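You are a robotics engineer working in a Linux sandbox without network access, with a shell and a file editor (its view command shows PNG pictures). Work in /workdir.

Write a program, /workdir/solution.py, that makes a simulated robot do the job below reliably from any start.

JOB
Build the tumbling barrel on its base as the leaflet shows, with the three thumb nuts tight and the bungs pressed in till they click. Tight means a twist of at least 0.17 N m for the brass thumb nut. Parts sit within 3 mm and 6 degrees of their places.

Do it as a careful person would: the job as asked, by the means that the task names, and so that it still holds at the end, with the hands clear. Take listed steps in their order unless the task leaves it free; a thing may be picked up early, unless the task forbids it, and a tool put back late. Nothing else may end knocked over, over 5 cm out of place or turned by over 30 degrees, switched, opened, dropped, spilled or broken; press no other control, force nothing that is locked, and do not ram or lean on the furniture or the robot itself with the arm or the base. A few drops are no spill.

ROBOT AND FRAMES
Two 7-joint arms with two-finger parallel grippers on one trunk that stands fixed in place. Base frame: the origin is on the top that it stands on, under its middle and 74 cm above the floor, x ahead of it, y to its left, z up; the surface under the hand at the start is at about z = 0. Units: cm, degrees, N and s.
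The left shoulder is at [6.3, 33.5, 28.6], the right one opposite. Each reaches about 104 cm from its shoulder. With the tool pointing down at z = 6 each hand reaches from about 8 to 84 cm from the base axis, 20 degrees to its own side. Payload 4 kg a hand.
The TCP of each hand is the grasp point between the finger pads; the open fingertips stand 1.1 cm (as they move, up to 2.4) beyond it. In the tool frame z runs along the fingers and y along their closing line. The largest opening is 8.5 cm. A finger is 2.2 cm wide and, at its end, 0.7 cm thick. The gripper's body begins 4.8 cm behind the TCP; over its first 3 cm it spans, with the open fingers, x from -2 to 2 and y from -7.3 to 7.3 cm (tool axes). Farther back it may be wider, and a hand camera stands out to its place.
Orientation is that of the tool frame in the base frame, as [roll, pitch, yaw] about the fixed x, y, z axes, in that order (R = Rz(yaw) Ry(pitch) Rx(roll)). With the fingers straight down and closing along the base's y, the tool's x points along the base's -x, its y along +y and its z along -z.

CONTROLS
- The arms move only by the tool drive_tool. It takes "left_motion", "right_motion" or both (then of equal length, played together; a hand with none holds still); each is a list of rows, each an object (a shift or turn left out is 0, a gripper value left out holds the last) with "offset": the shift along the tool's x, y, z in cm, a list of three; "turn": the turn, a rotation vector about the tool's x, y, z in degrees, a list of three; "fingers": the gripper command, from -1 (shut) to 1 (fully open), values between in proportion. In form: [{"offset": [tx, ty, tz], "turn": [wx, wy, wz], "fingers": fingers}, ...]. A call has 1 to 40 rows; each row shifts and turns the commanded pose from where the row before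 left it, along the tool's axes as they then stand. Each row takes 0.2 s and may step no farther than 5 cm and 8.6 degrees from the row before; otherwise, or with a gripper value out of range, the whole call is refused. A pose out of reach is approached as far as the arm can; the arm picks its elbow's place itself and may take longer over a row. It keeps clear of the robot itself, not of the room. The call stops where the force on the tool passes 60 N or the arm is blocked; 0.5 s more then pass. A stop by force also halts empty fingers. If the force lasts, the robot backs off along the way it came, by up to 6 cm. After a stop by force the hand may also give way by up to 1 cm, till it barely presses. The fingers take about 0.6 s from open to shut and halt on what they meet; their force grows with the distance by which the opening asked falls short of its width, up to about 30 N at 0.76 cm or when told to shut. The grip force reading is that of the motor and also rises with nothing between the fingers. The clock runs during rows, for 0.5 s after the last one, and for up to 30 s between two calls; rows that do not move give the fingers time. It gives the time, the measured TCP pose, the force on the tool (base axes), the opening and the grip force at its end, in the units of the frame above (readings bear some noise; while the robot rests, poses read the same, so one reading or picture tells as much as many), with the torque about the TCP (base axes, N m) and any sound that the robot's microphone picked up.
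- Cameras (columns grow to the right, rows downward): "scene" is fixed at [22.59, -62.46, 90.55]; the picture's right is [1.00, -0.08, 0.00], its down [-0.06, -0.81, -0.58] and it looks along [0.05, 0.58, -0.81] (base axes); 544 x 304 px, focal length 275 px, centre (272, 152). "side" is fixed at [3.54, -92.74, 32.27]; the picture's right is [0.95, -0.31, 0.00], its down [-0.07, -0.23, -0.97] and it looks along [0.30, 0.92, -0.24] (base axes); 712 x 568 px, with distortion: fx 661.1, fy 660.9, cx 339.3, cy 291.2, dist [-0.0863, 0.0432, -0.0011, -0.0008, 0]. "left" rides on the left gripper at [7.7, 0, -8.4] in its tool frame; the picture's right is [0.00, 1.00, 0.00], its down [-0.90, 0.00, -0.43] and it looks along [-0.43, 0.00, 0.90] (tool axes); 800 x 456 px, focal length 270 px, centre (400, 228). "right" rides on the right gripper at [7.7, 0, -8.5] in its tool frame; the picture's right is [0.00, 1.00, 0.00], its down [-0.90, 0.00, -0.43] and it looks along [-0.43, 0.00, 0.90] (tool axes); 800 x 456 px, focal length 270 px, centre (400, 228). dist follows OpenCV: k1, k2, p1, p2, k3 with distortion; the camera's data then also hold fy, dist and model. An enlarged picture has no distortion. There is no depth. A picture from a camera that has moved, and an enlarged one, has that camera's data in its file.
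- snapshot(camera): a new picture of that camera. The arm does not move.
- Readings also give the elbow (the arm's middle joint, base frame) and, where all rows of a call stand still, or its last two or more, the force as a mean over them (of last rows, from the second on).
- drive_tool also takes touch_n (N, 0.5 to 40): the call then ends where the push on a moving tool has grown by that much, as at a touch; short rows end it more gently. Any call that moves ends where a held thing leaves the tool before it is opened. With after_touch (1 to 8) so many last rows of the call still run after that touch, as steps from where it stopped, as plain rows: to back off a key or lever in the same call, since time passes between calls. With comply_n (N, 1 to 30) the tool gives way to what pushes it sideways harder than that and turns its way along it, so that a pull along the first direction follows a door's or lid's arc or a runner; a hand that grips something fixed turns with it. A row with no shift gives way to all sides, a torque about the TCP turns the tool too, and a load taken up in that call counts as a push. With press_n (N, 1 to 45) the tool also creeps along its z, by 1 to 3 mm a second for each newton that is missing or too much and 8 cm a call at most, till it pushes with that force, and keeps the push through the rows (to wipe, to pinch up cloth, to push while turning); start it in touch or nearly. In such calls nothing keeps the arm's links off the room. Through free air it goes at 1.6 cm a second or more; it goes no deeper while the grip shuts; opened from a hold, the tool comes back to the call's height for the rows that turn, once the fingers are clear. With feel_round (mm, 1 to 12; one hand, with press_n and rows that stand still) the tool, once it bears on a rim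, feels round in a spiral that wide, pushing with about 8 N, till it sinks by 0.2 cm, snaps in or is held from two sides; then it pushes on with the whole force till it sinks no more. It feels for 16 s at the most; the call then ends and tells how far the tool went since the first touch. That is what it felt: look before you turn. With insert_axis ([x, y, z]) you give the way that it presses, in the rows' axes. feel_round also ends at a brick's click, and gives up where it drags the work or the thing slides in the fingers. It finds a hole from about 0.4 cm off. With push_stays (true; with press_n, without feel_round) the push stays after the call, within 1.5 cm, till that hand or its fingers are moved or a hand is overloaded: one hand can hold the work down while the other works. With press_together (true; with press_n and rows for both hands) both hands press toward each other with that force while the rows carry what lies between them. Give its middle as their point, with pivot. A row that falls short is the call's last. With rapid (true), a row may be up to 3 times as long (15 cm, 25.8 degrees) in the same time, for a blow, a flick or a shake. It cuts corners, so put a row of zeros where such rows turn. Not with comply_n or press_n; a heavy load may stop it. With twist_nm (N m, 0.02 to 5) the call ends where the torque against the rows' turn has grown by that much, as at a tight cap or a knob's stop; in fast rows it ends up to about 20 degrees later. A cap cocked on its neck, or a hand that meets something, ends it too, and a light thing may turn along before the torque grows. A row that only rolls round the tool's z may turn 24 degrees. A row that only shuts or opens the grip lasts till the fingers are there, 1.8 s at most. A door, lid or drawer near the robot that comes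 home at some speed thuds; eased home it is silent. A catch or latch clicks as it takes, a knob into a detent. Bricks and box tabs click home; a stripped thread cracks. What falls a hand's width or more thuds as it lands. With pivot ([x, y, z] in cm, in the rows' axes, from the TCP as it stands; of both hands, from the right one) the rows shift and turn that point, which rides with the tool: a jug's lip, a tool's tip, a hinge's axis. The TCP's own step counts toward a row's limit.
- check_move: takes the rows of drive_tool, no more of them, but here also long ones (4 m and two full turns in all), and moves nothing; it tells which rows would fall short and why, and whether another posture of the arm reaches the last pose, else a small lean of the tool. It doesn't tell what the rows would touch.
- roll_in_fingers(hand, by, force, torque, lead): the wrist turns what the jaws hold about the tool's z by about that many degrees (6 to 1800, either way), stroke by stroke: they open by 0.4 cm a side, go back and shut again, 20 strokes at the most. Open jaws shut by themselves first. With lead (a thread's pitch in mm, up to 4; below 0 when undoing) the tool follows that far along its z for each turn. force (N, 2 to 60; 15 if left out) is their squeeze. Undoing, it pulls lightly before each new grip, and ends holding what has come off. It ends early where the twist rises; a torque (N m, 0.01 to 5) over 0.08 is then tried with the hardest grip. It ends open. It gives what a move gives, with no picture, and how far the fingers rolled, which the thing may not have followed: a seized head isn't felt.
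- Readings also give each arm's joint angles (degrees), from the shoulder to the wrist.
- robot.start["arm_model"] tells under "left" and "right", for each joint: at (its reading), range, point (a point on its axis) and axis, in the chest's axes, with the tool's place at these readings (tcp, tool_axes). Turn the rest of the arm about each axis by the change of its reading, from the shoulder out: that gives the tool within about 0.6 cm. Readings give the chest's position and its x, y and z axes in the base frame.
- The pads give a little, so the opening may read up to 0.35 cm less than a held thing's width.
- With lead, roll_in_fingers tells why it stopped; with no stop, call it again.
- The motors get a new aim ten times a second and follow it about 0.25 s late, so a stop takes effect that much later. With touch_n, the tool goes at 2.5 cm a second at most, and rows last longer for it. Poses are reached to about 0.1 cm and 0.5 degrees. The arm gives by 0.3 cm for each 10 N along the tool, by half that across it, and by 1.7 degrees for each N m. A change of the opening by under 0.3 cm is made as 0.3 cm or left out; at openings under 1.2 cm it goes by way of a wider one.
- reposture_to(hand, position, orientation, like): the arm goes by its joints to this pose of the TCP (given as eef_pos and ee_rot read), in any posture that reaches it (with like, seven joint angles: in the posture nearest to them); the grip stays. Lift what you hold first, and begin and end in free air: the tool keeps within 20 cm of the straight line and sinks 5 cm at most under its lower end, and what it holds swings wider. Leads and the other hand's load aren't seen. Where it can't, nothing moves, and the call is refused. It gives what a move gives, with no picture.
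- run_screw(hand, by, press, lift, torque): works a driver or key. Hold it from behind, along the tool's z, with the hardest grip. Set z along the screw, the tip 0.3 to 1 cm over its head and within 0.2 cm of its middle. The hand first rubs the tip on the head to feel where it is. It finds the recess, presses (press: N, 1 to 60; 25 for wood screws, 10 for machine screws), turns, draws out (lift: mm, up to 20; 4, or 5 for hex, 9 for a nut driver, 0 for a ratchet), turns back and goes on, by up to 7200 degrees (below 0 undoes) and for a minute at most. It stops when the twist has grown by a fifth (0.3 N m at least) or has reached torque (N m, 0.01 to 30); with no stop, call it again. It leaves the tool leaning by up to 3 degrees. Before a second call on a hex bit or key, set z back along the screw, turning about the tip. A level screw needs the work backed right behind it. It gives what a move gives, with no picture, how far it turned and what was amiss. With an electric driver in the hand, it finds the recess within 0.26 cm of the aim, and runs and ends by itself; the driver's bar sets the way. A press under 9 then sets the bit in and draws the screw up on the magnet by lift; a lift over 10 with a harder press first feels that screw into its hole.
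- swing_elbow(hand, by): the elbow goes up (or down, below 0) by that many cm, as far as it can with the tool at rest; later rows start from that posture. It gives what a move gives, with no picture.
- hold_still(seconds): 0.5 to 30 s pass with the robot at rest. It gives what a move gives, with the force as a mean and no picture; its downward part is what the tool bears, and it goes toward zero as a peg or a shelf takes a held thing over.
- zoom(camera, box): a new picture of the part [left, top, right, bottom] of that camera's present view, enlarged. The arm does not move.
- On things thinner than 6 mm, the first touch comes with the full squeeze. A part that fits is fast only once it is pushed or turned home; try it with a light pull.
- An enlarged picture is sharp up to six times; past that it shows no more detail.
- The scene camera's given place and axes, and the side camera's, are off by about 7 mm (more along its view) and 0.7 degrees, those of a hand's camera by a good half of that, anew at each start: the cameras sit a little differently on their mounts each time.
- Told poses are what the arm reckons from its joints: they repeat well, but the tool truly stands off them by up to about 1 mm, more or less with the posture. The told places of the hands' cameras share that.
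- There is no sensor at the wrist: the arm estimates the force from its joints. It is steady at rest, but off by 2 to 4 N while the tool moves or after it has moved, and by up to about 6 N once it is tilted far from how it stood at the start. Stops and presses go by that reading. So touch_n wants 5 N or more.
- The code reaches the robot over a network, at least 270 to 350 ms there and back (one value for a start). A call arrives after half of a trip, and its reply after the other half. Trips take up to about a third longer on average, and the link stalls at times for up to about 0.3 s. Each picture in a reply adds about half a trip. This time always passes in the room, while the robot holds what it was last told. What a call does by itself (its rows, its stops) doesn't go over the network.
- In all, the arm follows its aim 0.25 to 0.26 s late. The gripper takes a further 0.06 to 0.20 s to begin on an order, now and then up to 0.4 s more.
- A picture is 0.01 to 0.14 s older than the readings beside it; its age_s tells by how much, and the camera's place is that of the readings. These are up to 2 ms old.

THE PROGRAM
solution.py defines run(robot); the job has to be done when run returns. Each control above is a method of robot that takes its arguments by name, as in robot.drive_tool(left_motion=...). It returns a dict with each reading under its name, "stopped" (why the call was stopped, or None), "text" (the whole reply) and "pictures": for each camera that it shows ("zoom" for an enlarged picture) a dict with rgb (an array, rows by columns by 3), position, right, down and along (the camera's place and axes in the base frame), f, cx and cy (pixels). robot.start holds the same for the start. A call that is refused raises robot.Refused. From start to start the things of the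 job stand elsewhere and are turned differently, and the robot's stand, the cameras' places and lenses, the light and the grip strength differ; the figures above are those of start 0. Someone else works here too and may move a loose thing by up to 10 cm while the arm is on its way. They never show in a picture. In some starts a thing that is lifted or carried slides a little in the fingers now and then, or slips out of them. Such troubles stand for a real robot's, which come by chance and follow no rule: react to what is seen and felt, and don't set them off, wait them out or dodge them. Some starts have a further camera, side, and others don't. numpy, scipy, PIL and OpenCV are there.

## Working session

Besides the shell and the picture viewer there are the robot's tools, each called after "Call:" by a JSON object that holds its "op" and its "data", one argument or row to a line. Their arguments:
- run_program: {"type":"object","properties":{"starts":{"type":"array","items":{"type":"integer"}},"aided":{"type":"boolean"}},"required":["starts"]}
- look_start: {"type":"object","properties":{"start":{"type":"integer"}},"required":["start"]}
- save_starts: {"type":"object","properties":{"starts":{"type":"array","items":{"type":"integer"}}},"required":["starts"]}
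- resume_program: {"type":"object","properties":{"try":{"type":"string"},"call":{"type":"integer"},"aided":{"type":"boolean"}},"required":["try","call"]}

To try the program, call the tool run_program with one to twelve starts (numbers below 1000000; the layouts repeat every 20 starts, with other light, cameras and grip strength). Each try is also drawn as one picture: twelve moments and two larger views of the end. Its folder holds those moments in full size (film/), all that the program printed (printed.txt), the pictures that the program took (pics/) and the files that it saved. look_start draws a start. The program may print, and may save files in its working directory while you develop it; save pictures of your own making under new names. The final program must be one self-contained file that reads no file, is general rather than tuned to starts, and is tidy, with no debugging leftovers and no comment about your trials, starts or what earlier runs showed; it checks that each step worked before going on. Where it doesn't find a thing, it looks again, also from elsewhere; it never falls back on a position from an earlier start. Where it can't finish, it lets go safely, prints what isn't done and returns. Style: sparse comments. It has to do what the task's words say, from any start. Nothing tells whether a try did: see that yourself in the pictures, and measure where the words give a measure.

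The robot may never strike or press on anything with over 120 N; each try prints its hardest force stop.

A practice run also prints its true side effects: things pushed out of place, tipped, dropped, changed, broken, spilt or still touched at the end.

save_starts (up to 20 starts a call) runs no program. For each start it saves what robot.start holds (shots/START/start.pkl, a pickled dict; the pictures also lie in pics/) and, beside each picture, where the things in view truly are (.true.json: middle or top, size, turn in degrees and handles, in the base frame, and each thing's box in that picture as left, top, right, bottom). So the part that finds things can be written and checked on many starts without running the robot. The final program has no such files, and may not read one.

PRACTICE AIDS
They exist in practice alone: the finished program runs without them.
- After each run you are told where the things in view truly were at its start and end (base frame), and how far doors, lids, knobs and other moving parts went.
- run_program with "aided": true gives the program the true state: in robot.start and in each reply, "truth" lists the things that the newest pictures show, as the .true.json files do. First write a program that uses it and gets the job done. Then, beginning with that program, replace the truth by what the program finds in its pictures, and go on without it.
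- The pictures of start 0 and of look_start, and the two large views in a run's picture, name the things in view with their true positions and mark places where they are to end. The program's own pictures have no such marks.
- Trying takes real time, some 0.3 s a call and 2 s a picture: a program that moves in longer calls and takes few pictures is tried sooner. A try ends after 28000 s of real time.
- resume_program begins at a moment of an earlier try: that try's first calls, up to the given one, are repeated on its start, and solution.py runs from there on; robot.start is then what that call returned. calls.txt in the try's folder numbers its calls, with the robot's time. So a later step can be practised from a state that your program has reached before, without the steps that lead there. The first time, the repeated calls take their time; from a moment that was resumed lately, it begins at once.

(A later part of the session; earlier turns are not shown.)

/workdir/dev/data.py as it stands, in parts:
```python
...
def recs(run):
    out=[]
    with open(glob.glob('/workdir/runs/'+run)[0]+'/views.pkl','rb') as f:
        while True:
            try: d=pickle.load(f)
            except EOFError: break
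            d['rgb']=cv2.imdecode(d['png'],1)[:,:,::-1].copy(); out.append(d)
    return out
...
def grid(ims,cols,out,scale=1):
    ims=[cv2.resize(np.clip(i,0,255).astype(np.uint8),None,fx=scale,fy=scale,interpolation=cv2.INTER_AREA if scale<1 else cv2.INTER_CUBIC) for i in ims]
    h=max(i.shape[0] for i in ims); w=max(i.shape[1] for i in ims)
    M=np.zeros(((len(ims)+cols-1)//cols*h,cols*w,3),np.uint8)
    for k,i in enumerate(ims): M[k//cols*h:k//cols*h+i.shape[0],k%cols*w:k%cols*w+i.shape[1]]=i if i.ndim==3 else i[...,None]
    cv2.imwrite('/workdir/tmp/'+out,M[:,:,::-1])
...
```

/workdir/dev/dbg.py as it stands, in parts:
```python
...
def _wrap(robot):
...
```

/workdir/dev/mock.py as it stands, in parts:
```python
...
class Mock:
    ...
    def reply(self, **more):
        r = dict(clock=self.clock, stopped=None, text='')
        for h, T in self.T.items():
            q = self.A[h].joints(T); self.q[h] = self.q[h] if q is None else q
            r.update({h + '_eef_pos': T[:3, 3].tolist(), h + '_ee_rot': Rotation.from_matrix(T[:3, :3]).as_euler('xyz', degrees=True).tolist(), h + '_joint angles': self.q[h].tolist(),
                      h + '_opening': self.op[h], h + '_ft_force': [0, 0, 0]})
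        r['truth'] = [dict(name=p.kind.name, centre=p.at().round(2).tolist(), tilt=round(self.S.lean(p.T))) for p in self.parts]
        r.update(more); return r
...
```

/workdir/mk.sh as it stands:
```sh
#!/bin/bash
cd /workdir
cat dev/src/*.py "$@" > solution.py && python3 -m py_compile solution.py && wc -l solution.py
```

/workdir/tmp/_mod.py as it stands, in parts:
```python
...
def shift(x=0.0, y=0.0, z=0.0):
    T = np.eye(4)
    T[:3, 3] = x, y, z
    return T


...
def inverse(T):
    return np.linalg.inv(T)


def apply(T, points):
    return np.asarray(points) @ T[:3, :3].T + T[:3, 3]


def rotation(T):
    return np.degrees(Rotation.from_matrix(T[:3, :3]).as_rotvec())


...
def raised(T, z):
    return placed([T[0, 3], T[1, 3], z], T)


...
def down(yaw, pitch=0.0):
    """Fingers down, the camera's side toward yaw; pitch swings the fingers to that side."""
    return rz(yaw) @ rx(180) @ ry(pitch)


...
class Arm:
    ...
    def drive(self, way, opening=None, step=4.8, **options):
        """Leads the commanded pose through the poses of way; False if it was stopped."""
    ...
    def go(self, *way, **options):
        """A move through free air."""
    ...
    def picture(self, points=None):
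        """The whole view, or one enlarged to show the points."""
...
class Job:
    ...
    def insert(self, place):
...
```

```bash
cd /workdir && cut -c1-260 runs/013_start14/printed.txt | head -30; cat > dev/x5.py <<'E'

def run(robot):
    _wrap(robot)
    arm = Arm(robot, 'right')
    arm.aim = arm.T
    P = shift(36.77, -6.27, 15.6) @ down(89)
    def show(tag):
        print(tag, arm.T[:3, 3], rotation(inverse(P) @ arm.T), arm.reply['right_ft_force'], arm.reply.get('heard'), arm.reply['stopped'], [l for l in arm.reply['text'].split('\n') if 'since' in l])
    arm.go(P)
    arm.drive([shift(0, 0, -0.9) @ P], step=0.2, touch_n=6); show('touch')
    arm.drive([arm.aim] * 8, press_n=25, feel_round=4); show('feel')
    arm.picture(apply(arm.T, [[3, 3, 3], [-3, -3, 3]]))
    arm.aim = arm.T
    for k in range(2):
        arm.drive([arm.aim] * 8, press_n=25); show('press'); arm.aim = raised(arm.aim, arm.T[2, 3])
    arm.picture(apply(arm.T, [[3, 3, 3], [-3, -3, 3]]))
E
./mk.sh dev/dbg.py dev/x5.py
```

```text
 753.5 r carry[ 56.9 -63.7  22. ] [ 56.83 -63.85  21.95] [-179.6    0.2    0. ] F [ 0.2 -0.3  0.1] T [-0.11, 0.08, -0.04] op 3.46 0.0 q [-23  44  20  59 -14  80  40]  
 755.5 r go[ 56.9 -63.7  10. ] [ 57.05 -63.68  10.05] [179.6  -0.2  -0.1] F [-0.2  0.  -0.3] T [-0.14, 0.19, -0.07] op 3.46 0.2 q [-22  50  18  70 -15  62  41]  
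 757.2 r go[ 56.9 -63.7   6. ] [ 56.91 -63.68   6.  ] [-180.    -0.1   -0.1] F [ 1.5  0.8 -0.7] T [-0.4, 0.26, -0.08] op 3.46 0.1 q [-23  53  17  72 -16  58  42]  
 760.1 r go[ 56.9  -63.7    3.65] [ 56.88 -63.72   3.64] [-180.    -0.1   -0.1] F [ 1.4 -0.1  1.3] T [-0.13, 0.36, 0.14] op 3.46 0.2 q [-22  55  18  73 -18  55  43]  
 761.6 r grip 0.0 [ 56.89 -63.72   3.64] [-180.    -0.1    0.4] F [ 1.4 -0.6  2.1] T [-0.12, 0.31, 0.15] op 1.55 35.2 q [-22  55  18  73 -18  55  44]  
 764.1 r go[ 56.9 -63.7  22. ] [ 56.91 -63.71  22.06] [-179.9    0.1   -0.1] F [ 0.9  0.9 -0.2] T [-0.25, 0.27, -0.09] op 1.55 35.7 q [-23  44  19  59 -13  79  39]  
 767.8 r carry[ 39.7  -21.85  22.  ] [ 39.71 -21.84  21.96] [-180.    0.  -30.] F [ 1.1 -0.5  0.2] T [0.08, 0.36, 0.16] op 1.55 36.1 q [ 36  12  22 111  -5  58 -42]  
 769.0 r go[ 39.7  -21.85  16.5 ] [ 39.79 -21.89  16.44] [-180.    0.  -30.] F [1.8 0.2 1.8] T [-0.12, 0.38, -0.01] op 1.55 35.9 q [ 36  18  23 116  -9  48 -38]  
 770.2 r fine[ 39.7  -21.85  16.5 ] [ 39.73 -21.82  16.52] [-180.     0.1  -30. ] F [ 2.4  1.4 -0.1] T [-0.31, 0.53, -0.05] op 1.55 36.2 q [ 36  18  23 116  -9  48 -38]  
 774.7 r go[ 39.7  -21.85  14.  ] [ 39.63 -21.79  15.25] [179.9   0.2 -30. ] F [-1.1  1.2  1.3] T [-0.12, 0.46, -0.05] op 1.55 35.8 q [ 36  19  22 117 -10  46 -37] stopped in row 11 (right hand): the force on the tool changed by as much as was asked; the comma
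["right joints allow a turn about the tool's z of: [200.0, -300.0]", "stopped in row 11 (right hand): the force on the tool changed by as much as was asked; the commanded pose now lies on the row's line, as far along as the tool got"] stopped in row 11 (right 
 778.7 r press 10 [ 39.65 -21.8   15.09] [-180.     0.2  -30. ] F [-3.9  0.8 10.9] T [-0.28, 0.39, -0.02] op 1.55 35.8 q [ 36  19  22 117 -10  46 -37]  
["right joints allow a turn about the tool's z of: [200.0, -300.0]"] None {'stopped': None, 'clock': 778.7, "right joints allow a turn about the tool's z of": [200.0, -300.0]}
 781.2 r press 15 [ 39.67 -21.81  14.89] [-180.     0.3  -30. ] F [-5.  -0.1 16. ] T [-0.31, 0.43, -0.06] op 1.55 36.1 q [ 35  20  22 118 -10  45 -37]  
["right joints allow a turn about the tool's z of: [200.0, -300.0]"] None {'stopped': None, 'clock': 781.2, "right joints allow a turn about the tool's z of": [200.0, -300.0]}
 783.6 r press 20 [ 39.64 -21.81  14.52] [-180.     0.2  -30.1] F [-7.  -0.9 21.5] T [-0.28, 0.18, -0.01] op 1.55 35.8 q [ 35  20  22 118 -11  44 -37]  ['heard: snap']
["right joints allow a turn about the tool's z of: [200.0, -300.0]", 'heard: snap'] None {'stopped': None, 'clock': 783.6, "right joints allow a turn about the tool's z of": [200.0, -300.0], 'heard': 'snap'}
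 786.0 r press 25 [ 39.67 -21.82  14.44] [-180.     0.2  -30.1] F [-7.  -1.2 23.9] T [-0.24, 0.3, -0.05] op 1.55 36.0 q [ 35  20  22 118 -11  44 -37]  
["right joints allow a turn about the tool's z of: [200.0, -300.0]"] None {'stopped': None, 'clock': 786.0, "right joints allow a turn about the tool's z of": [200.0, -300.0]}
 788.5 r press 30 [ 39.67 -21.82  14.33] [-180.     0.2  -30.1] F [-7.9 -1.4 29. ] T [-0.29, 0.36, -0.11] op 1.55 35.8 q [ 35  20  22 118 -11  44 -36]  
["right joints allow a turn about the tool's z of: [200.0, -300.0]"] None {'stopped': None, 'clock': 788.5, "right joints allow a turn about the tool's z of": [200.0, -300.0]}
 791.9 r grip 2.6 [ 39.67 -21.82  14.33] [180.    0.3 -30.2] F [0.7 0.  1.3] T [-0.22, 0.2, -0.07] op 2.63 0.1 q [ 35  20  22 118 -11  44 -37]  
 793.3 r go[ 39.7  -21.85  20.  ] [ 39.79 -21.84  18.98] [180.   -0.6 -29.8] F [-0.9 -0.8  0.8] T [0.08, -0.03, -0.28] op 2.63 0.0 q [ 37  15  23 114  -7  52 -40]  
1217 solution.py
```

Call:
{"op": "resume_program", "data": {
  "try": "021_start55",
  "call": 450
}}

```text
start 55: the program ran to its end; ended at 1411 s after 7 calls; force stops 0; side effects: barrel bung is still touched; picture: runs/023_start55/film.png
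truly, at the start (base frame, cm): wooden stave middle [26.5, 8.0, 5.6], turned -90.0 degrees; wooden stave middle [30.5, 8.0, 5.6], turned -90.0 degrees; wooden stave middle [34.5, 8.0, 5.6], turned -90.0 degrees; wooden stave middle [38.5, 8.0, 5.6], turned -90.0 degrees; wooden stave middle [42.5, 8.0, 5.6], turned -90.0 degrees; wooden stave middle [46.5, 8.0, 5.6], turned -90.0 degrees; blue vane middle [26.5, 17.5, 5.5], turned -90.0 degrees; blue vane middle [31.0, 17.5, 5.5], turned -90.0 degrees; blue vane middle [35.5, 17.5, 5.5], turned -90.0 degrees; six-sided axle middle [44.0, 17.5, 7.6], turned -90.0 degrees; spacer tube middle [29.5, 24.4, 5.6], turned -90.0 degrees; spacer tube middle [36.5, 24.4, 5.6], turned -90.0 degrees; spacer tube middle [43.5, 24.4, 5.6], turned -90.0 degrees; green end plate middle [30.1, -32.3, 1.9], turned -89.0 degrees; brass thumb nut middle [27.2, -49.3, 0.8], turned -21.0 degrees; orange bung middle [50.3, -48.7, 1.5], turned 80.0 degrees
truly, at the end (base frame, cm): wooden stave middle [39.3, -14.8, 5.8], turned -150.0 degrees; wooden stave middle [33.7, -14.8, 5.8], turned 149.0 degrees; wooden stave middle [31.0, -9.9, 5.8], turned 89.0 degrees; wooden stave middle [33.9, -5.1, 5.8], turned 29.0 degrees; wooden stave middle [39.5, -5.2, 5.8], turned -31.0 degrees; six-sided axle middle [36.6, -10.0, 7.8], turned 0.0 degrees; spacer tube middle [43.9, -14.3, 5.8], turned -121.0 degrees; spacer tube middle [29.2, -14.1, 5.8], turned 58.0 degrees; spacer tube middle [36.7, -1.5, 5.8], turned 119.0 degrees; green end plate middle [36.7, -10.0, 11.9], turned -91.0 degrees; brass thumb nut middle [43.9, -14.3, 12.4], turned 176.0 degrees; orange bung middle [50.3, -48.7, 1.5], turned 80.0 degrees; brass thumb nut middle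 [36.6, -1.5, 12.4], turned 151.0 degrees; orange bung middle [36.7, -6.4, 12.1], turned -151.0 degrees; brass thumb nut middle [29.1, -14.2, 12.4], turned 90.0 degrees; orange bung middle [40.4, -46.5, 1.2], turned -171.0 degrees
touch [36.78 -6.3  15.27] [-0.1  0.4  0. ] [-0.9, -1.5, 1.7] None stopped in row 4 (right hand): the force on the tool changed by as much as was asked; the commanded pose now lies on the row's line, as far along as the tool got []
feel [36.72 -6.38 14.48] [ 0.3 -0.3 -0.1] [-0.6, -2.7, 3.5] snap stopped in row 8 (right hand): it sank and bears again, or is held from two sides; the commanded pose is now the measured one ['the right tool went since the first touch: [0.0, 0.01, -0.73]']
press [36.73 -6.37 14.47] [ 0.3 -0.4 -0.1] [-5.5, -7.3, 26.2] None None []
press [36.73 -6.37 14.47] [ 0.2 -0.4 -0.1] [-5.0, -6.8, 24.0] None None []
```

```bash
cd /workdir && awk '/===== mount vane/{n++} n>=2' runs/021_start54/log.txt | sed "s/\['stopped in row.*/STOP/" | cut -c1-210 | head -56
```

```text
(no output)
```

```bash
cd /workdir && awk '/===== mount vane/{n++} n>=1' runs/021_start54/log.txt | sed "s/\['stopped in row.*/STOP/" | cut -c1-210 | head -66
```

```text
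===== mount vane [2.81 1.62 0.8 ] yaw 30.0 lean 0.0 cpu 13
> take vane [35.4   7.39  0.53] yaw 89.9 lean 0.0 left [-0.   -0.    8.43] yaw 180.0 lean 180.0  cpu 13
  #63 138 l drive 14  [35.39  7.47 15.3 ] [-179.9   -0.1  -90.3] F [ 0.6 -0.9 -2.5] op 2.0 q [ 30  23 -15 110   8  47  42] 
    fit [64] take vane 0.75 [35.38  7.35  0.52] yaw 90.1 lean 0.1 moved [-0.02 -0.04 -0.  ] ERR [-0.11 -0.15 -0.08] tilt 0
  #65 143 l drive 14 {'touch_n': 10} [35.44  7.35  8.94] [179.7   0.2 -89.7] F [ 2.1  1.  -1.7] op 2.0 q [ 32  30 -13 114  10  37  39] 
    fit [66] take vane 0.74 [35.39  7.4   0.52] yaw 90.3 lean 0.2 moved [ 0.01  0.05 -0.  ] ERR [-0.1  -0.09 -0.08] tilt 0
  #67 145 l drive 1  [35.46  7.35  8.96] [179.7   0.2 -89.7] F [ 1.8  1.1 -1.8] op 0.48 q [ 32  30 -13 114  10  37  39] 
  #68 147 l drive 4  [35.39  7.35 11.42] [179.7   0.2 -89.7] F [ 0.6  2.5 -2.4] op 0.48 q [ 31  27 -14 113   9  41  40] 
> insert [2.81 1.62 0.8 ] yaw -150.0 lean 0.0 cpu 13
  #69 153 l drive 21  [ 39.86 -18.05  27.36] [-179.8    0.    29.6] F [ 0.8  0.9 -1.3] op 0.48 q [ 59  45   7  45  -5  90 -83] 
    best [70] watch vane 0.85 [0.8  0.85 0.85] [ 39.72 -18.14  18.87] yaw -150.5 lean 0.7 moved [-0.01 -0.05 -0.11] ERR [-0.13 -0.07 -0.23] tilt 0
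    best [70] watch base 0.56 [0.56 0.56] [ 36.37 -20.12  -0.01] yaw -0.1 lean 0.0 moved [-0.02 -0.02 -0.01] 
  watch off [ 0.54  0.36 18.07] rot [ 0.31 -0.66 -0.35]
  #71 160 l drive 29 {'touch_n': 10} [ 40.24 -17.92  13.7 ] [179.9   0.5  30.1] F [-0.7  0.4 -0.8] op 0.48 q [ 59  49   7  62  -6  69 -82] 
    best [72] watch vane 0.79 [0.79 0.77 0.77] [ 40.19 -17.97   5.24] yaw -150.0 lean 0.9 moved [0.13 0.09 0.05] ERR [-0.08 -0.09 -0.16] tilt 0
    best [72] watch base 0.58 [0.58 0.58] [ 36.38 -20.1   -0.01] yaw -0.1 lean 0.0 moved [ 0.01  0.02 -0.01] 
  watch off [1.   0.51 4.44] rot [ 0.27 -0.89  0.11]
  #73 164 l drive 7 {'touch_n': 10} [ 39.36 -18.4   11.21] [-179.6    1.8   30.1] F [ 0.5  0.  -0.6] op 0.48 q [ 59  51   6  63  -7  67 -82] 
    best [74] watch vane 0.76 [0.76 0.69 0.72] [ 38.95 -18.55   2.69] yaw -149.9 lean 1.2 moved [-0.16 -0.08 -0.05] ERR [-0.15 -0.13 -0.21] tilt 1
    best [74] watch base 0.57 [0.57 0.57] [ 36.41 -20.07  -0.01] yaw 0.0 lean 0.0 moved [ 0.03  0.02 -0.01] 
  watch off [-0.27 -0.1   1.89] rot [-0.23  1.2   0.1 ]
> slide_in [2.81 1.62 0.8 ] yaw -150.0 lean 0.0  [ 39.22 -18.45   0.8 ] yaw -150.0 lean 0.0 cpu 16
  #75 167 l drive 6 {'touch_n': 10} [ 39.39 -18.39   9.14] [-180.     0.6   30.1] F [-0.6 -0.2  0.5] op 0.48 q [ 60  52   6  65  -6  63 -83] 
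    best [76] watch vane 0.72 [0.72 0.73 0.75] [ 39.18 -18.49   0.62] yaw -149.8 lean 0.1 moved [ 0.02  0.01 -0.  ] ERR [-0.13 -0.1  -0.18] tilt 0
    best [76] watch base 0.62 [0.62 0.62] [ 36.41 -20.05  -0.02] yaw 0.0 lean 0.0 moved [-0.    0.02 -0.02] 
  watch off [-0.04 -0.06 -0.18] rot [ 0.1  -0.1   0.14]
  #77 169 l drive 1  [ 39.46 -18.29   9.17] [-180.     0.7   30.1] F [ 0.7  0.2 -1.1] op 1.2 q [ 59  52   6  65  -6  63 -83] 
> check vane [2.81 1.62 0.8 ] yaw -150.0 lean 0.0 cpu 16
  #78 170 l drive 2  [ 39.44 -18.35  11.21] [-180.     0.7   30.1] F [ 1.6 -1.2 -1.9] op 1.2 q [ 60  51   7  64  -6  66 -83] 
  #79 172 l drive 2  [ 39.41 -18.29  14.96] [-180.     0.7   30.1] F [ 0.9  1.4 -2.5] op 1.2 q [ 60  49   7  61  -6  71 -83] 
    best [80] check base 0.62 [0.62 0.62] [ 36.37 -20.12  -0.01] yaw -0.0 lean 0.0 moved [-0.04 -0.07 -0.01] 
    best [80] check vane 0.69 [0.63 0.69] [ 39.31 -18.45   1.25] yaw -149.4 lean 2.2 moved [0.13 0.04 0.45] ERR [0.16 0.06 0.44] tilt 0
  #81 174 l drive 3  [ 39.41 -18.31  17.02] [-180.     0.7   30.1] F [ 1.   0.3 -2. ] op 1.2 q [ 60  48   7  59  -6  74 -83] 
  #82 175 l drive 1  [ 39.42 -18.29  20.93] [179.8   0.5  30. ] F [ 0.8  0.8 -2.1] op 1.2 q [ 60  46   7  55  -6  79 -84] 
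!!! check Setback the vane does not sit in its place
  #83 176 l drive 3  [ 39.39 -18.29  23.01] [179.7   0.5  30. ] F [ 1.5  2.1 -2.4] op 1.2 q [ 60  45   7  53  -6  82 -84] 
  #84 178 l drive 1  [ 39.35 -18.29  22.96] [179.8   0.5  30. ] F [ 1.7  2.  -2.3] op 1.2 q [ 60  45   7  53  -6  82 -84] 
> take vane [30.9   7.39  0.53] yaw 89.9 lean 0.0 left [-0.   -0.    8.43] yaw 180.0 lean 180.0  cpu 17
  #85 182 l drive 18  [30.92  7.53 15.26] [179.9   0.  -90.1] F [ 1.3 -0.2 -1.9] op 2.0 q [ 29  20 -21 116  10  46  34] 
    fit [86] take vane 0.81 [30.84  7.36  0.53] yaw 90.1 lean 0.1 moved [-0.06 -0.03 -0.  ] ERR [-0.15 -0.13 -0.07] tilt 0
  #87 187 l drive 14 {'touch_n': 10} [30.92  7.36  9.01] [179.8   0.  -90.1] F [ 0.9  0.1 -1.7] op 2.0 q [ 32  28 -18 120  15  34  30] 
    fit [88] take vane 0.77 [30.87  7.4   0.52] yaw 90.0 lean 0.1 moved [ 0.03  0.04 -0.  ] ERR [-0.12 -0.09 -0.08] tilt 0
  #89 189 l drive 1  [30.93  7.36  9.01] [179.9   0.  -90.1] F [ 1.   0.1 -1.7] op 0.48 q [ 32  28 -18 120  15  34  30] 
  #90 190 l drive 4  [30.9   7.37 11.47] [179.8   0.  -90. ] F [ 0.8  0.9 -3.4] op 0.48 q [ 31  25 -20 119  13  39  31] 
> insert [2.81 1.62 0.8 ] yaw -150.0 lean 0.0 cpu 17
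  #91 196 l drive 21  [ 39.86 -18.03  27.44] [-180.    -0.2   29.9] F [ 0.9  2.5 -0.3] op 0.48 q [ 57  45   2  45  -1  90 -86] 
    best [92] watch vane 0.78 [0.7  0.78 0.79] [ 39.75 -18.12  18.89] yaw -150.1 lean 0.7 moved [-0.07 -0.08 -0.13] ERR [-0.11 -0.14 -0.21] tilt 0
    best [92] watch base 0.55 [0.55 0.55] [ 36.38 -20.09  -0.01] yaw -0.1 lean 0.0 moved [ 0.01  0.03 -0.01] 
  watch off [ 0.56  0.35 18.09] rot [ 0.25 -0.7   0.04]
  #93 202 l drive 29 {'touch_n': 10} [ 40.2  -17.89  18.98] [179.7   0.5  29.9] F [ 0.   1.4 -0.3] op 0.48 q [ 56  47   1  57  -2  76 -85] STOP
    best [94] watch vane 0.76 [0.76 0.77 0.77] [ 40.02 -18.07  10.41] yaw -150.0 lean 0.3 moved [ 0.01  0.02 -0.  ] ERR [-0.1  -0.05 -0.19] tilt 0
    best [94] watch base 0.52 [0.52 0.52] [ 36.39 -20.08  -0.01] yaw -0.1 lean 0.0 moved [ 0.01  0.01 -0.01] 
  watch off [0.82 0.4  9.61] rot [-0.18 -0.24  0.05]
  #95 205 l drive 18 {'touch_n': 10} [ 39.45 -18.33  18.98] [179.9   0.5  29.9] F [ 1.4  1.1 -0.1] op 0.48 q [ 57  47   1  57  -2  76 -86] STOP
    best [96] watch vane 0.82 [0.82 0.81 0.83] [ 39.23 -18.47  10.4 ] yaw -150.0 lean 0.1 moved [-0.01  0.   -0.  ] ERR [-0.18 -0.07 -0.2 ] tilt 0
    best [96] watch base 0.55 [0.55 0.55] [ 36.39 -20.07  -0.01] yaw -0.0 lean 0.0 moved [-0.01  0.01 -0.01] 
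  watch off [ 0.03 -0.03  9.6 ] rot [ 0.   -0.11  0.01]
  #97 208 l drive 17 {'touch_n': 10} [ 39.43 -18.32  18.98] [-179.8    0.7   30. ] F [0.8 1.1 0. ] op 0.48 q [ 57  47   1  56  -2  77 -86] STOP
    best [98] watch vane 0.82 [0.82 0.83 0.82] [ 39.15 -18.43  10.41] yaw -150.1 lean 0.3 moved [-0.  0. -0.] ERR [-0.14 -0.05 -0.19] tilt 1
    best [98] watch base 0.55 [0.55 0.55] [ 36.35 -20.09  -0.01] yaw -0.0 lean 0.0 moved [-0.03 -0.03 -0.01] 
  watch off [-0.01  0.04  9.61] rot [ 0.22  0.15 -0.02]
  #99 211 l drive 17 {'touch_n': 10} [ 39.35 -18.29  18.98] [180.    0.7  29.9] F [-0.1  0.5 -0.1] op 0.48 q [ 57  47   1  57  -2  76 -86] STOP
    best [100] watch vane 0.82 [0.82 0.82 0.84] [ 39.13 -18.43  10.42] yaw -150.0 lean 0.0 moved [-0.  0. -0.] ERR [-0.17 -0.13 -0.18] tilt 1
    best [100] watch base 0.55 [0.55 0.55] [ 36.36 -20.09  -0.01] yaw -0.1 lean 0.0 moved [ 0.01 -0.   -0.01] 
  watch off [-0.03  0.05  9.62] rot [-0.03  0.02  0.04]
> slide_in [2.81 1.62 0.8 ] yaw -150.0 lean 0.0  [ 39.17 -18.48   0.8 ] yaw -150.1 lean 0.0 cpu 21
```

```bash
cd /workdir && grep -E '=====|(watch|check) (base|plate|rod)' runs/021_start55/log.txt | awk '/=====/{printf "\n%s ",$3; next} {for(i=1;i<=NF;i++) if($i=="yaw"){y=$(i+1)}; s=$0; sub(/.*(base|plate|rod) /,"",s); split(s,a," "); m=s; sub(/ yaw.*/,"",m); sub(/.*\[/,"",m); split(m,b," "); printf "%s%s(%s,%s,%s) ",substr($4,1,1),a[1],b[1],b[2],y}' | head -21 | cut -c1-330; awk '/===== mount nut/{n++} n==1' runs/021_start55/log.txt | sed "s/\['stopped in row.*/STOP/" | cut -c1-300 | tail -24
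```

```text
axle b0.66(36.53,-10.02,0.1) b0.72(36.55,-10.,0.2) b0.74(36.56,-10.01,0.1) b0.72(36.55,-10.01,0.2) b0.78(36.54,-10.,0.1) 
vane b0.63(36.54,-10.06,0.1) b0.68(36.53,-10.01,-0.0) b0.67(36.54,-10.01,0.1) b0.70(36.55,-9.98,0.0) b0.71(36.53,-10.02,0.1) 
vane b0.68(36.55,-10.03,0.1) b0.69(36.58,-10.01,0.1) b0.74(36.56,-10.03,0.2) b0.79(36.59,-10.04,0.2) b0.74(36.55,-10.02,0.1) 
vane b0.72(36.54,-9.98,0.1) b0.77(36.54,-10.02,0.2) b0.78(36.54,-10.03,0.1) b0.81(36.54,-10.04,0.0) b0.80(36.54,-10.02,0.1) 
stave b0.68(36.51,-10.01,0.1) b0.78(36.52,-10.03,0.2) b0.80(36.51,-10.03,0.2) b0.80(36.5,-10.04,0.2) b0.80(36.55,-10.04,0.1) 
stave b0.68(36.52,-10.01,0.2) b0.71(36.51,-10.03,0.2) b0.78(36.51,-10.05,0.1) b0.80(36.56,-10.05,0.0) b0.79(36.53,-10.07,0.1) 
stave b0.68(36.54,-10.06,-0.0) b0.70(36.57,-10.04,0.2) b0.73(36.57,-10.01,0.2) b0.73(36.57,-10.02,0.3) b0.69(36.58,-10.02,0.2) b0.76(36.58,-10.04,0.2) 
stave b0.73(36.61,-9.96,0.1) b0.69(36.6,-10.03,0.1) b0.65(36.58,-10.04,0.1) b0.72(36.58,-10.06,-0.0) b0.72(36.57,-10.03,0.1) 
stave b0.65(36.53,-9.99,-0.1) b0.69(36.52,-10.,-0.1) b0.73(36.56,-10.01,-0.0) b0.77(36.56,-10.01,0.0) b0.77(36.58,-9.99,0.0) 
stave b0.71(36.57,-9.99,0.1) b0.83(36.54,-10.,0.1) b0.88(36.51,-10.01,0.2) b0.89(36.52,-10.01,0.2) b0.86(36.53,-9.99,0.2) 
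tube b0.67(36.56,-10.04,0.0) r0.60(36.57,-1.52,-150.0) b0.58(36.6,-10.08,0.0) r0.57(36.56,-1.61,-150.0) b0.90(36.57,-10.07,0.0) r0.00(36.57,-1.57,-150.0) b0.82(36.56,-10.05,0.1) 
tube b0.79(36.58,-10.,0.0) r0.59(29.17,-14.27,150.0) b0.81(36.59,-10.02,0.1) r0.57(29.08,-14.35,150.1) b0.82(36.54,-10.04,0.1) r0.00(29.18,-14.3,150.1) b0.82(36.58,-10.04,-0.1) 
tube b0.80(36.49,-9.99,0.1) r0.58(43.9,-14.24,-29.9) b0.86(36.47,-10.,0.1) r0.48(43.98,-14.31,-29.9) b0.75(36.52,-9.98,0.1) r0.00(43.88,-14.23,-29.9) b0.75(36.48,-9.99,0.1) 
plate p0.69(36.52,-9.98,0.5) p0.71(36.42,-9.97,-0.0) p0.74(36.64,-10.05,0.0) [[(0.,0.,-0.0) p0.75(36.62,-10.1,-0.1) 
nut p0.67(36.55,-9.95,-0.1) r0.59(36.52,-1.48,44.9) p0.75(36.54,-9.93,-0.5) r0.00(36.62,-1.43,44.5) p0.74(36.65,-9.87,-0.7) 
nut p0.57(36.6,-9.95,-0.2) r0.58(29.14,-14.12,74.8) p0.61(36.6,-9.92,-0.1) r0.00(29.23,-14.15,74.9) p0.65(36.62,-9.93,0.1) 
nut p0.58(36.6,-9.94,-0.5) r0.60(43.87,-14.23,134.5) p0.62(36.55,-9.95,-0.7) r0.00(43.86,-14.29,134.3) p0.87(36.71,-10.02,-0.9) 
bung p0.76(36.68,-10.,-0.9) p0.70(36.68,-10.,-1.0) p0.65(36.66,-9.98,-1.1) p0.69(36.64,-9.95,-1.1) p0.66(36.66,-9.98,-1.1) p0.60(36.65,-9.92,-1.0) p0.75(36.68,-9.94,-1.0) p0.71(36.69,-9.94,-1.0) p0.64(36.68,-9.97,-1.2) p0.70(36.67,-9.93,-1.2) p0.78(36.68,-9.94,-1.2) p0.67(36.69,-9.95,-1.3) p0.68(36.7,-9.92,-1.2) p0.70(36.69,-9.9
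    best [343] watch plate 0.67 [0.67 0.67] [36.55 -9.95 10.08] yaw -0.1 lean 0.0 moved [-0.07  0.14 -0.  ] ERR [-0.05  0.05  0.08] tilt 0
    fit [343] watch rod 0.59 [36.52 -1.48 -0.  ] yaw 44.9 lean 0.0 moved [-0.05 -0.03 -0.  ] 
  watch off [ 0.02 -0.05  5.33] rot [0.39 0.13 0.03]
  #344 693 r drive 9 {'touch_n': 10} [36.54 -1.47 15.91] [-179.7    0.3  119.8] F [-1.   0.2  1.1] op 2.48 q [ 29  30 -25 100  15  54  60] 
    best [345] watch nut 0.72 [0.72 0.71 0.75] [36.54 -1.53 13.02] yaw 44.9 lean 0.3 moved [-0.01  0.01  0.  ] 
    best [345] watch plate 0.75 [0.75 0.76] [36.54 -9.93 10.08] yaw -0.5 lean 0.0 moved [-0.    0.03  0.  ] ERR [-0.06  0.07  0.08] tilt 0
    fit [345] watch rod 0.00 [36.62 -1.43  0.  ] yaw 44.5 lean 0.0 moved [0. 0. 0.] 
  watch off [-0.08 -0.1   1.42] rot [-0.31  0.13  0.4 ]
> screw_on [ 0.   8.5 11.6] yaw 45.0 lean 0.0  [36.62 -1.43 11.6 ] yaw 44.5 lean 0.0 cpu 71
  #346 695 r drive 4 {'touch_n': 6} [36.56 -1.42 15.1 ] [179.8   0.2 119.3] F [ 0.2 -2.   1.6] op 2.48 q [ 29  30 -25 101  16  52  59] STOP
  #347 718 r roll_ 0 {'by': 300, 'force': 15, 'torque': 0.25, 'lead': 1.0} [36.59 -1.46 15.04] [179.9  -0.3  -0.5] F [ 1.2 -2.2 -0.2] op 3.76 q [ 59  28  19 102 -11  51 -36] ['fingers rolled: 300.0', 'strokes: 3']
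  #348 722 r drive 17  [36.61 -1.47 15.01] [179.8   0.  119.6] F [-0.6 -0.9  0.3] op 3.76 q [ 36  29 -14 101   9  51  66] 
  #349 786 r roll_ 0 {'by': 900, 'force': 15, 'torque': 0.25, 'lead': 1.0} [36.61 -1.43 14.75] [179.4   0.5 -60. ] F [-0.5 -2.4  0.5] op 3.76 q [ 65  30  28 102 -18  53 -89] ['fingers rolled: 900.0', 'strokes: 6']
  #350 792 r drive 25  [36.58 -1.45 14.75] [179.7  -0.1 119.7] F [-1.5 -2.   0.7] op 3.76 q [ 33  29 -19 102  12  51  63] 
  #351 856 r roll_ 0 {'by': 900, 'force': 15, 'torque': 0.25, 'lead': 1.0} [36.57 -1.43 14.45] [179.9  -0.7 -60.1] F [-0.4 -3.5  0.6] op 3.76 q [ 66  30  29 102 -17  52 -90] ['fingers rolled: 900.0', 'strokes: 6']
  #352 862 r drive 25  [36.57 -1.39 14.42] [179.9  -0.1 119.3] F [ 0.2 -1.   0.2] op 3.76 q [ 32  30 -19 101  12  51  62] 
  #353 877 r roll_ 0 {'by': 900, 'force': 15, 'torque': 0.25, 'lead': 1.0} [36.55 -1.47 14.49] [179.8  -0.1  76. ] F [-0.8 -2.3  1.1] op 3.72 q [ 39  29 -10 102   6  50  24] ['fingers rolled: 98.0', 'strokes: 3', 'stopped: the twist at the wrist rose to the torque asked for']
> check nut [ 0.   8.5 11.6] yaw 45.0 lean 0.0 cpu 71
  #354 879 r drive 3  [36.52 -1.46 16.5 ] [179.9  -0.1  76. ] F [-0.7 -2.1  0.4] op 3.72 q [ 39  27 -10 100   6  53  25] 
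  #355 880 r drive 1  [36.57 -1.42 17.54] [179.8  -0.2  76. ] F [ 0.  -1.9 -2.2] op 3.72 q [ 39  26 -10  99   6  55  25] 
    best [356] check plate 0.74 [0.74 0.76] [36.65 -9.87 10.08] yaw -0.7 lean 0.0 moved [ 0.11  0.06 -0.  ] ERR [0.05 0.13 0.08] tilt 0
    best [356] check nut 0.73 [0.73 0.74] [36.59 -1.34 11.59] yaw 44.3 lean 0.0 moved [-0.16  0.03 -0.01] 
  #357 882 r drive 3  [36.51 -1.46 19.54] [179.8  -0.2  76. ] F [ 0.6 -1.9 -0.2] op 3.72 q [ 38  24 -10  98   5  58  25] 
  #358 883 r drive 1  [36.49 -1.49 21.06] [179.8  -0.2  76. ] F [-0.9 -3.4 -0.8] op 3.72 q [ 38  23 -11  96   5  61  26] 
```

```bash
cd /workdir && python3 - <<'E'
import sys; sys.path.insert(0,'dev')
from data import *
import os
for r in sorted(glob.glob('runs/01[6-9]*')):
    if not os.path.exists(r+'/views.pkl'): continue
    R=recs(os.path.basename(r)); out=[]
    for i,d in enumerate(R):
        f=[(t['name'].split()[-1],t['centre'],t['tilt']) for t in (d.get('truth') or []) if t['tilt']>25 and not ('nut' in t['name'] or 'bung' in t['name'])]
        if f: out.append((i,len(f)))
    last=[(t['name'].split()[-1],t['centre'],t['tilt']) for t in (R[-1].get('truth') or []) if t['tilt']>25]
    print(r[5:],len(R),len(out),(out[0][0],out[-1][0]) if out else '',last)
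E
```

```text
016_start40 75 0  []
016_start41 75 52 (23, 74) [('stave', [36.1, -37.5, 3.1], 87), ('stave', [30.1, -43.2, 1.3], 80), ('vane', [35.5, -40.1, 1.7], 103)]
016_start42 77 66 (11, 76) [('stave', [42.3, -64.9, 1.7], 104), ('vane', [42.7, -62.1, 0.9], 93)]
016_start43 80 61 (19, 79) [('stave', [38.3, -1.7, 1.1], 89), ('vane', [19.9, -6.9, 0.8], 95), ('tube', [31.6, 7.8, 2.9], 90)]
016_start44 75 58 (17, 74) [('stave', [40.3, -24.5, 1.1], 91), ('stave', [28.2, -31.0, 5.5], 89), ('stave', [21.5, -16.6, 1.3], 85), ('vane', [23.7, -16.4, 1.0], 99), ('tube', [34.7, -43.1, 0.7], 90), ('tube', [19.2, -35.8, 1.1], 95), ('tube', [31.8, -10.8, 1.3], 90)]
016_start45 75 0  []
016_start46 75 0  []
016_start47 77 0  []
016_start48 74 59 (15, 73) [('stave', [26.8, -23.0, 1.9], 82), ('stave', [27.1, -0.4, 2.9], 93), ('vane', [28.6, -10.0, 2.5], 90)]
016_start49 75 64 (11, 74) [('vane', [39.1, -16.5, 0.8], 95)]
016_start50 77 0  []
016_start51 75 0  []
017_start43 75 0  []
017_start48 73 0  []
017_start50 75 0  []
017_start52 73 0  []
017_start53 78 23 (55, 77) [('stave', [33.7, 27.9, 2.6], 90)]
017_start54 75 0  []
017_start55 75 0  []
017_start56 75 0  []
019_start0 18 16 (2, 17) [('stave', [34.3, -58.0, 0.4], 90), ('vane', [46.3, -64.4, 2.0], 90), ('axle', [50.3, -59.0, 0.8], 90), ('tube', [45.7, -67.1, 0.7], 90), ('nut', [68.9, -10.7, 1.3], 90)]
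```

```bash
cd /workdir && python3 - <<'E'
import sys; sys.path.insert(0,'dev')
from data import *
ims=[]
for r in ('016_start41','016_start43','016_start44','016_start48','017_start53','019_start0'):
    R=recs(r); print(r,[(i,d['tag'][:8],round(d['f']),round(d['position'][2])) for i,d in enumerate(R)][-8:])
    c=[d for d in R[-12:] if d['position'][2]>22] or R[-1:]
    ims.append(min(c,key=lambda d:d['f'])['rgb'])
grid(ims,2,'a.png',0.9)
E
```

```text
016_start41 [(67, 'lifted t', 559, 34), (68, 'carried ', 559, 34), (69, 'placed t', 631, 29), (70, 'before t', 889, 28), (71, 'gripped ', 559, 19), (72, 'lifted t', 559, 34), (73, 'carried ', 559, 34), (74, 'placed t', 627, 28)]
016_start43 [(72, 'lifted t', 559, 34), (73, 'carried ', 559, 34), (74, 'carried ', 270, 34), (75, 'before t', 886, 28), (76, 'gripped ', 559, 19), (77, 'lifted t', 559, 34), (78, 'carried ', 559, 34), (79, 'placed t', 632, 29)]
016_start44 [(67, 'lifted t', 559, 34), (68, 'carried ', 559, 34), (69, 'placed t', 626, 28), (70, 'before t', 885, 28), (71, 'gripped ', 559, 19), (72, 'lifted t', 559, 34), (73, 'carried ', 559, 34), (74, 'placed t', 628, 28)]
016_start48 [(66, 'lifted t', 559, 34), (67, 'carried ', 559, 34), (68, 'placed t', 633, 29), (69, 'before t', 886, 28), (70, 'gripped ', 559, 19), (71, 'lifted t', 559, 34), (72, 'carried ', 559, 34), (73, 'placed t', 630, 29)]
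017_start53 [(70, 'lifted t', 464, 32), (71, 'carried ', 464, 32), (72, 'placed t', 626, 28), (73, 'before t', 886, 28), (74, 'gripped ', 464, 17), (75, 'lifted t', 464, 32), (76, 'carried ', 464, 32), (77, 'placed t', 630, 29)]
019_start0 [(10, 'tube', 470, 41), (11, 'stood tu', 1236, 31), (12, 'nut', 620, 36), (13, 'nut', 619, 36), (14, 'stood nu', 1623, 30), (15, 'bung', 610, 37), (16, 'bung', 609, 37), (17, 'stood bu', 1622, 31)]
```

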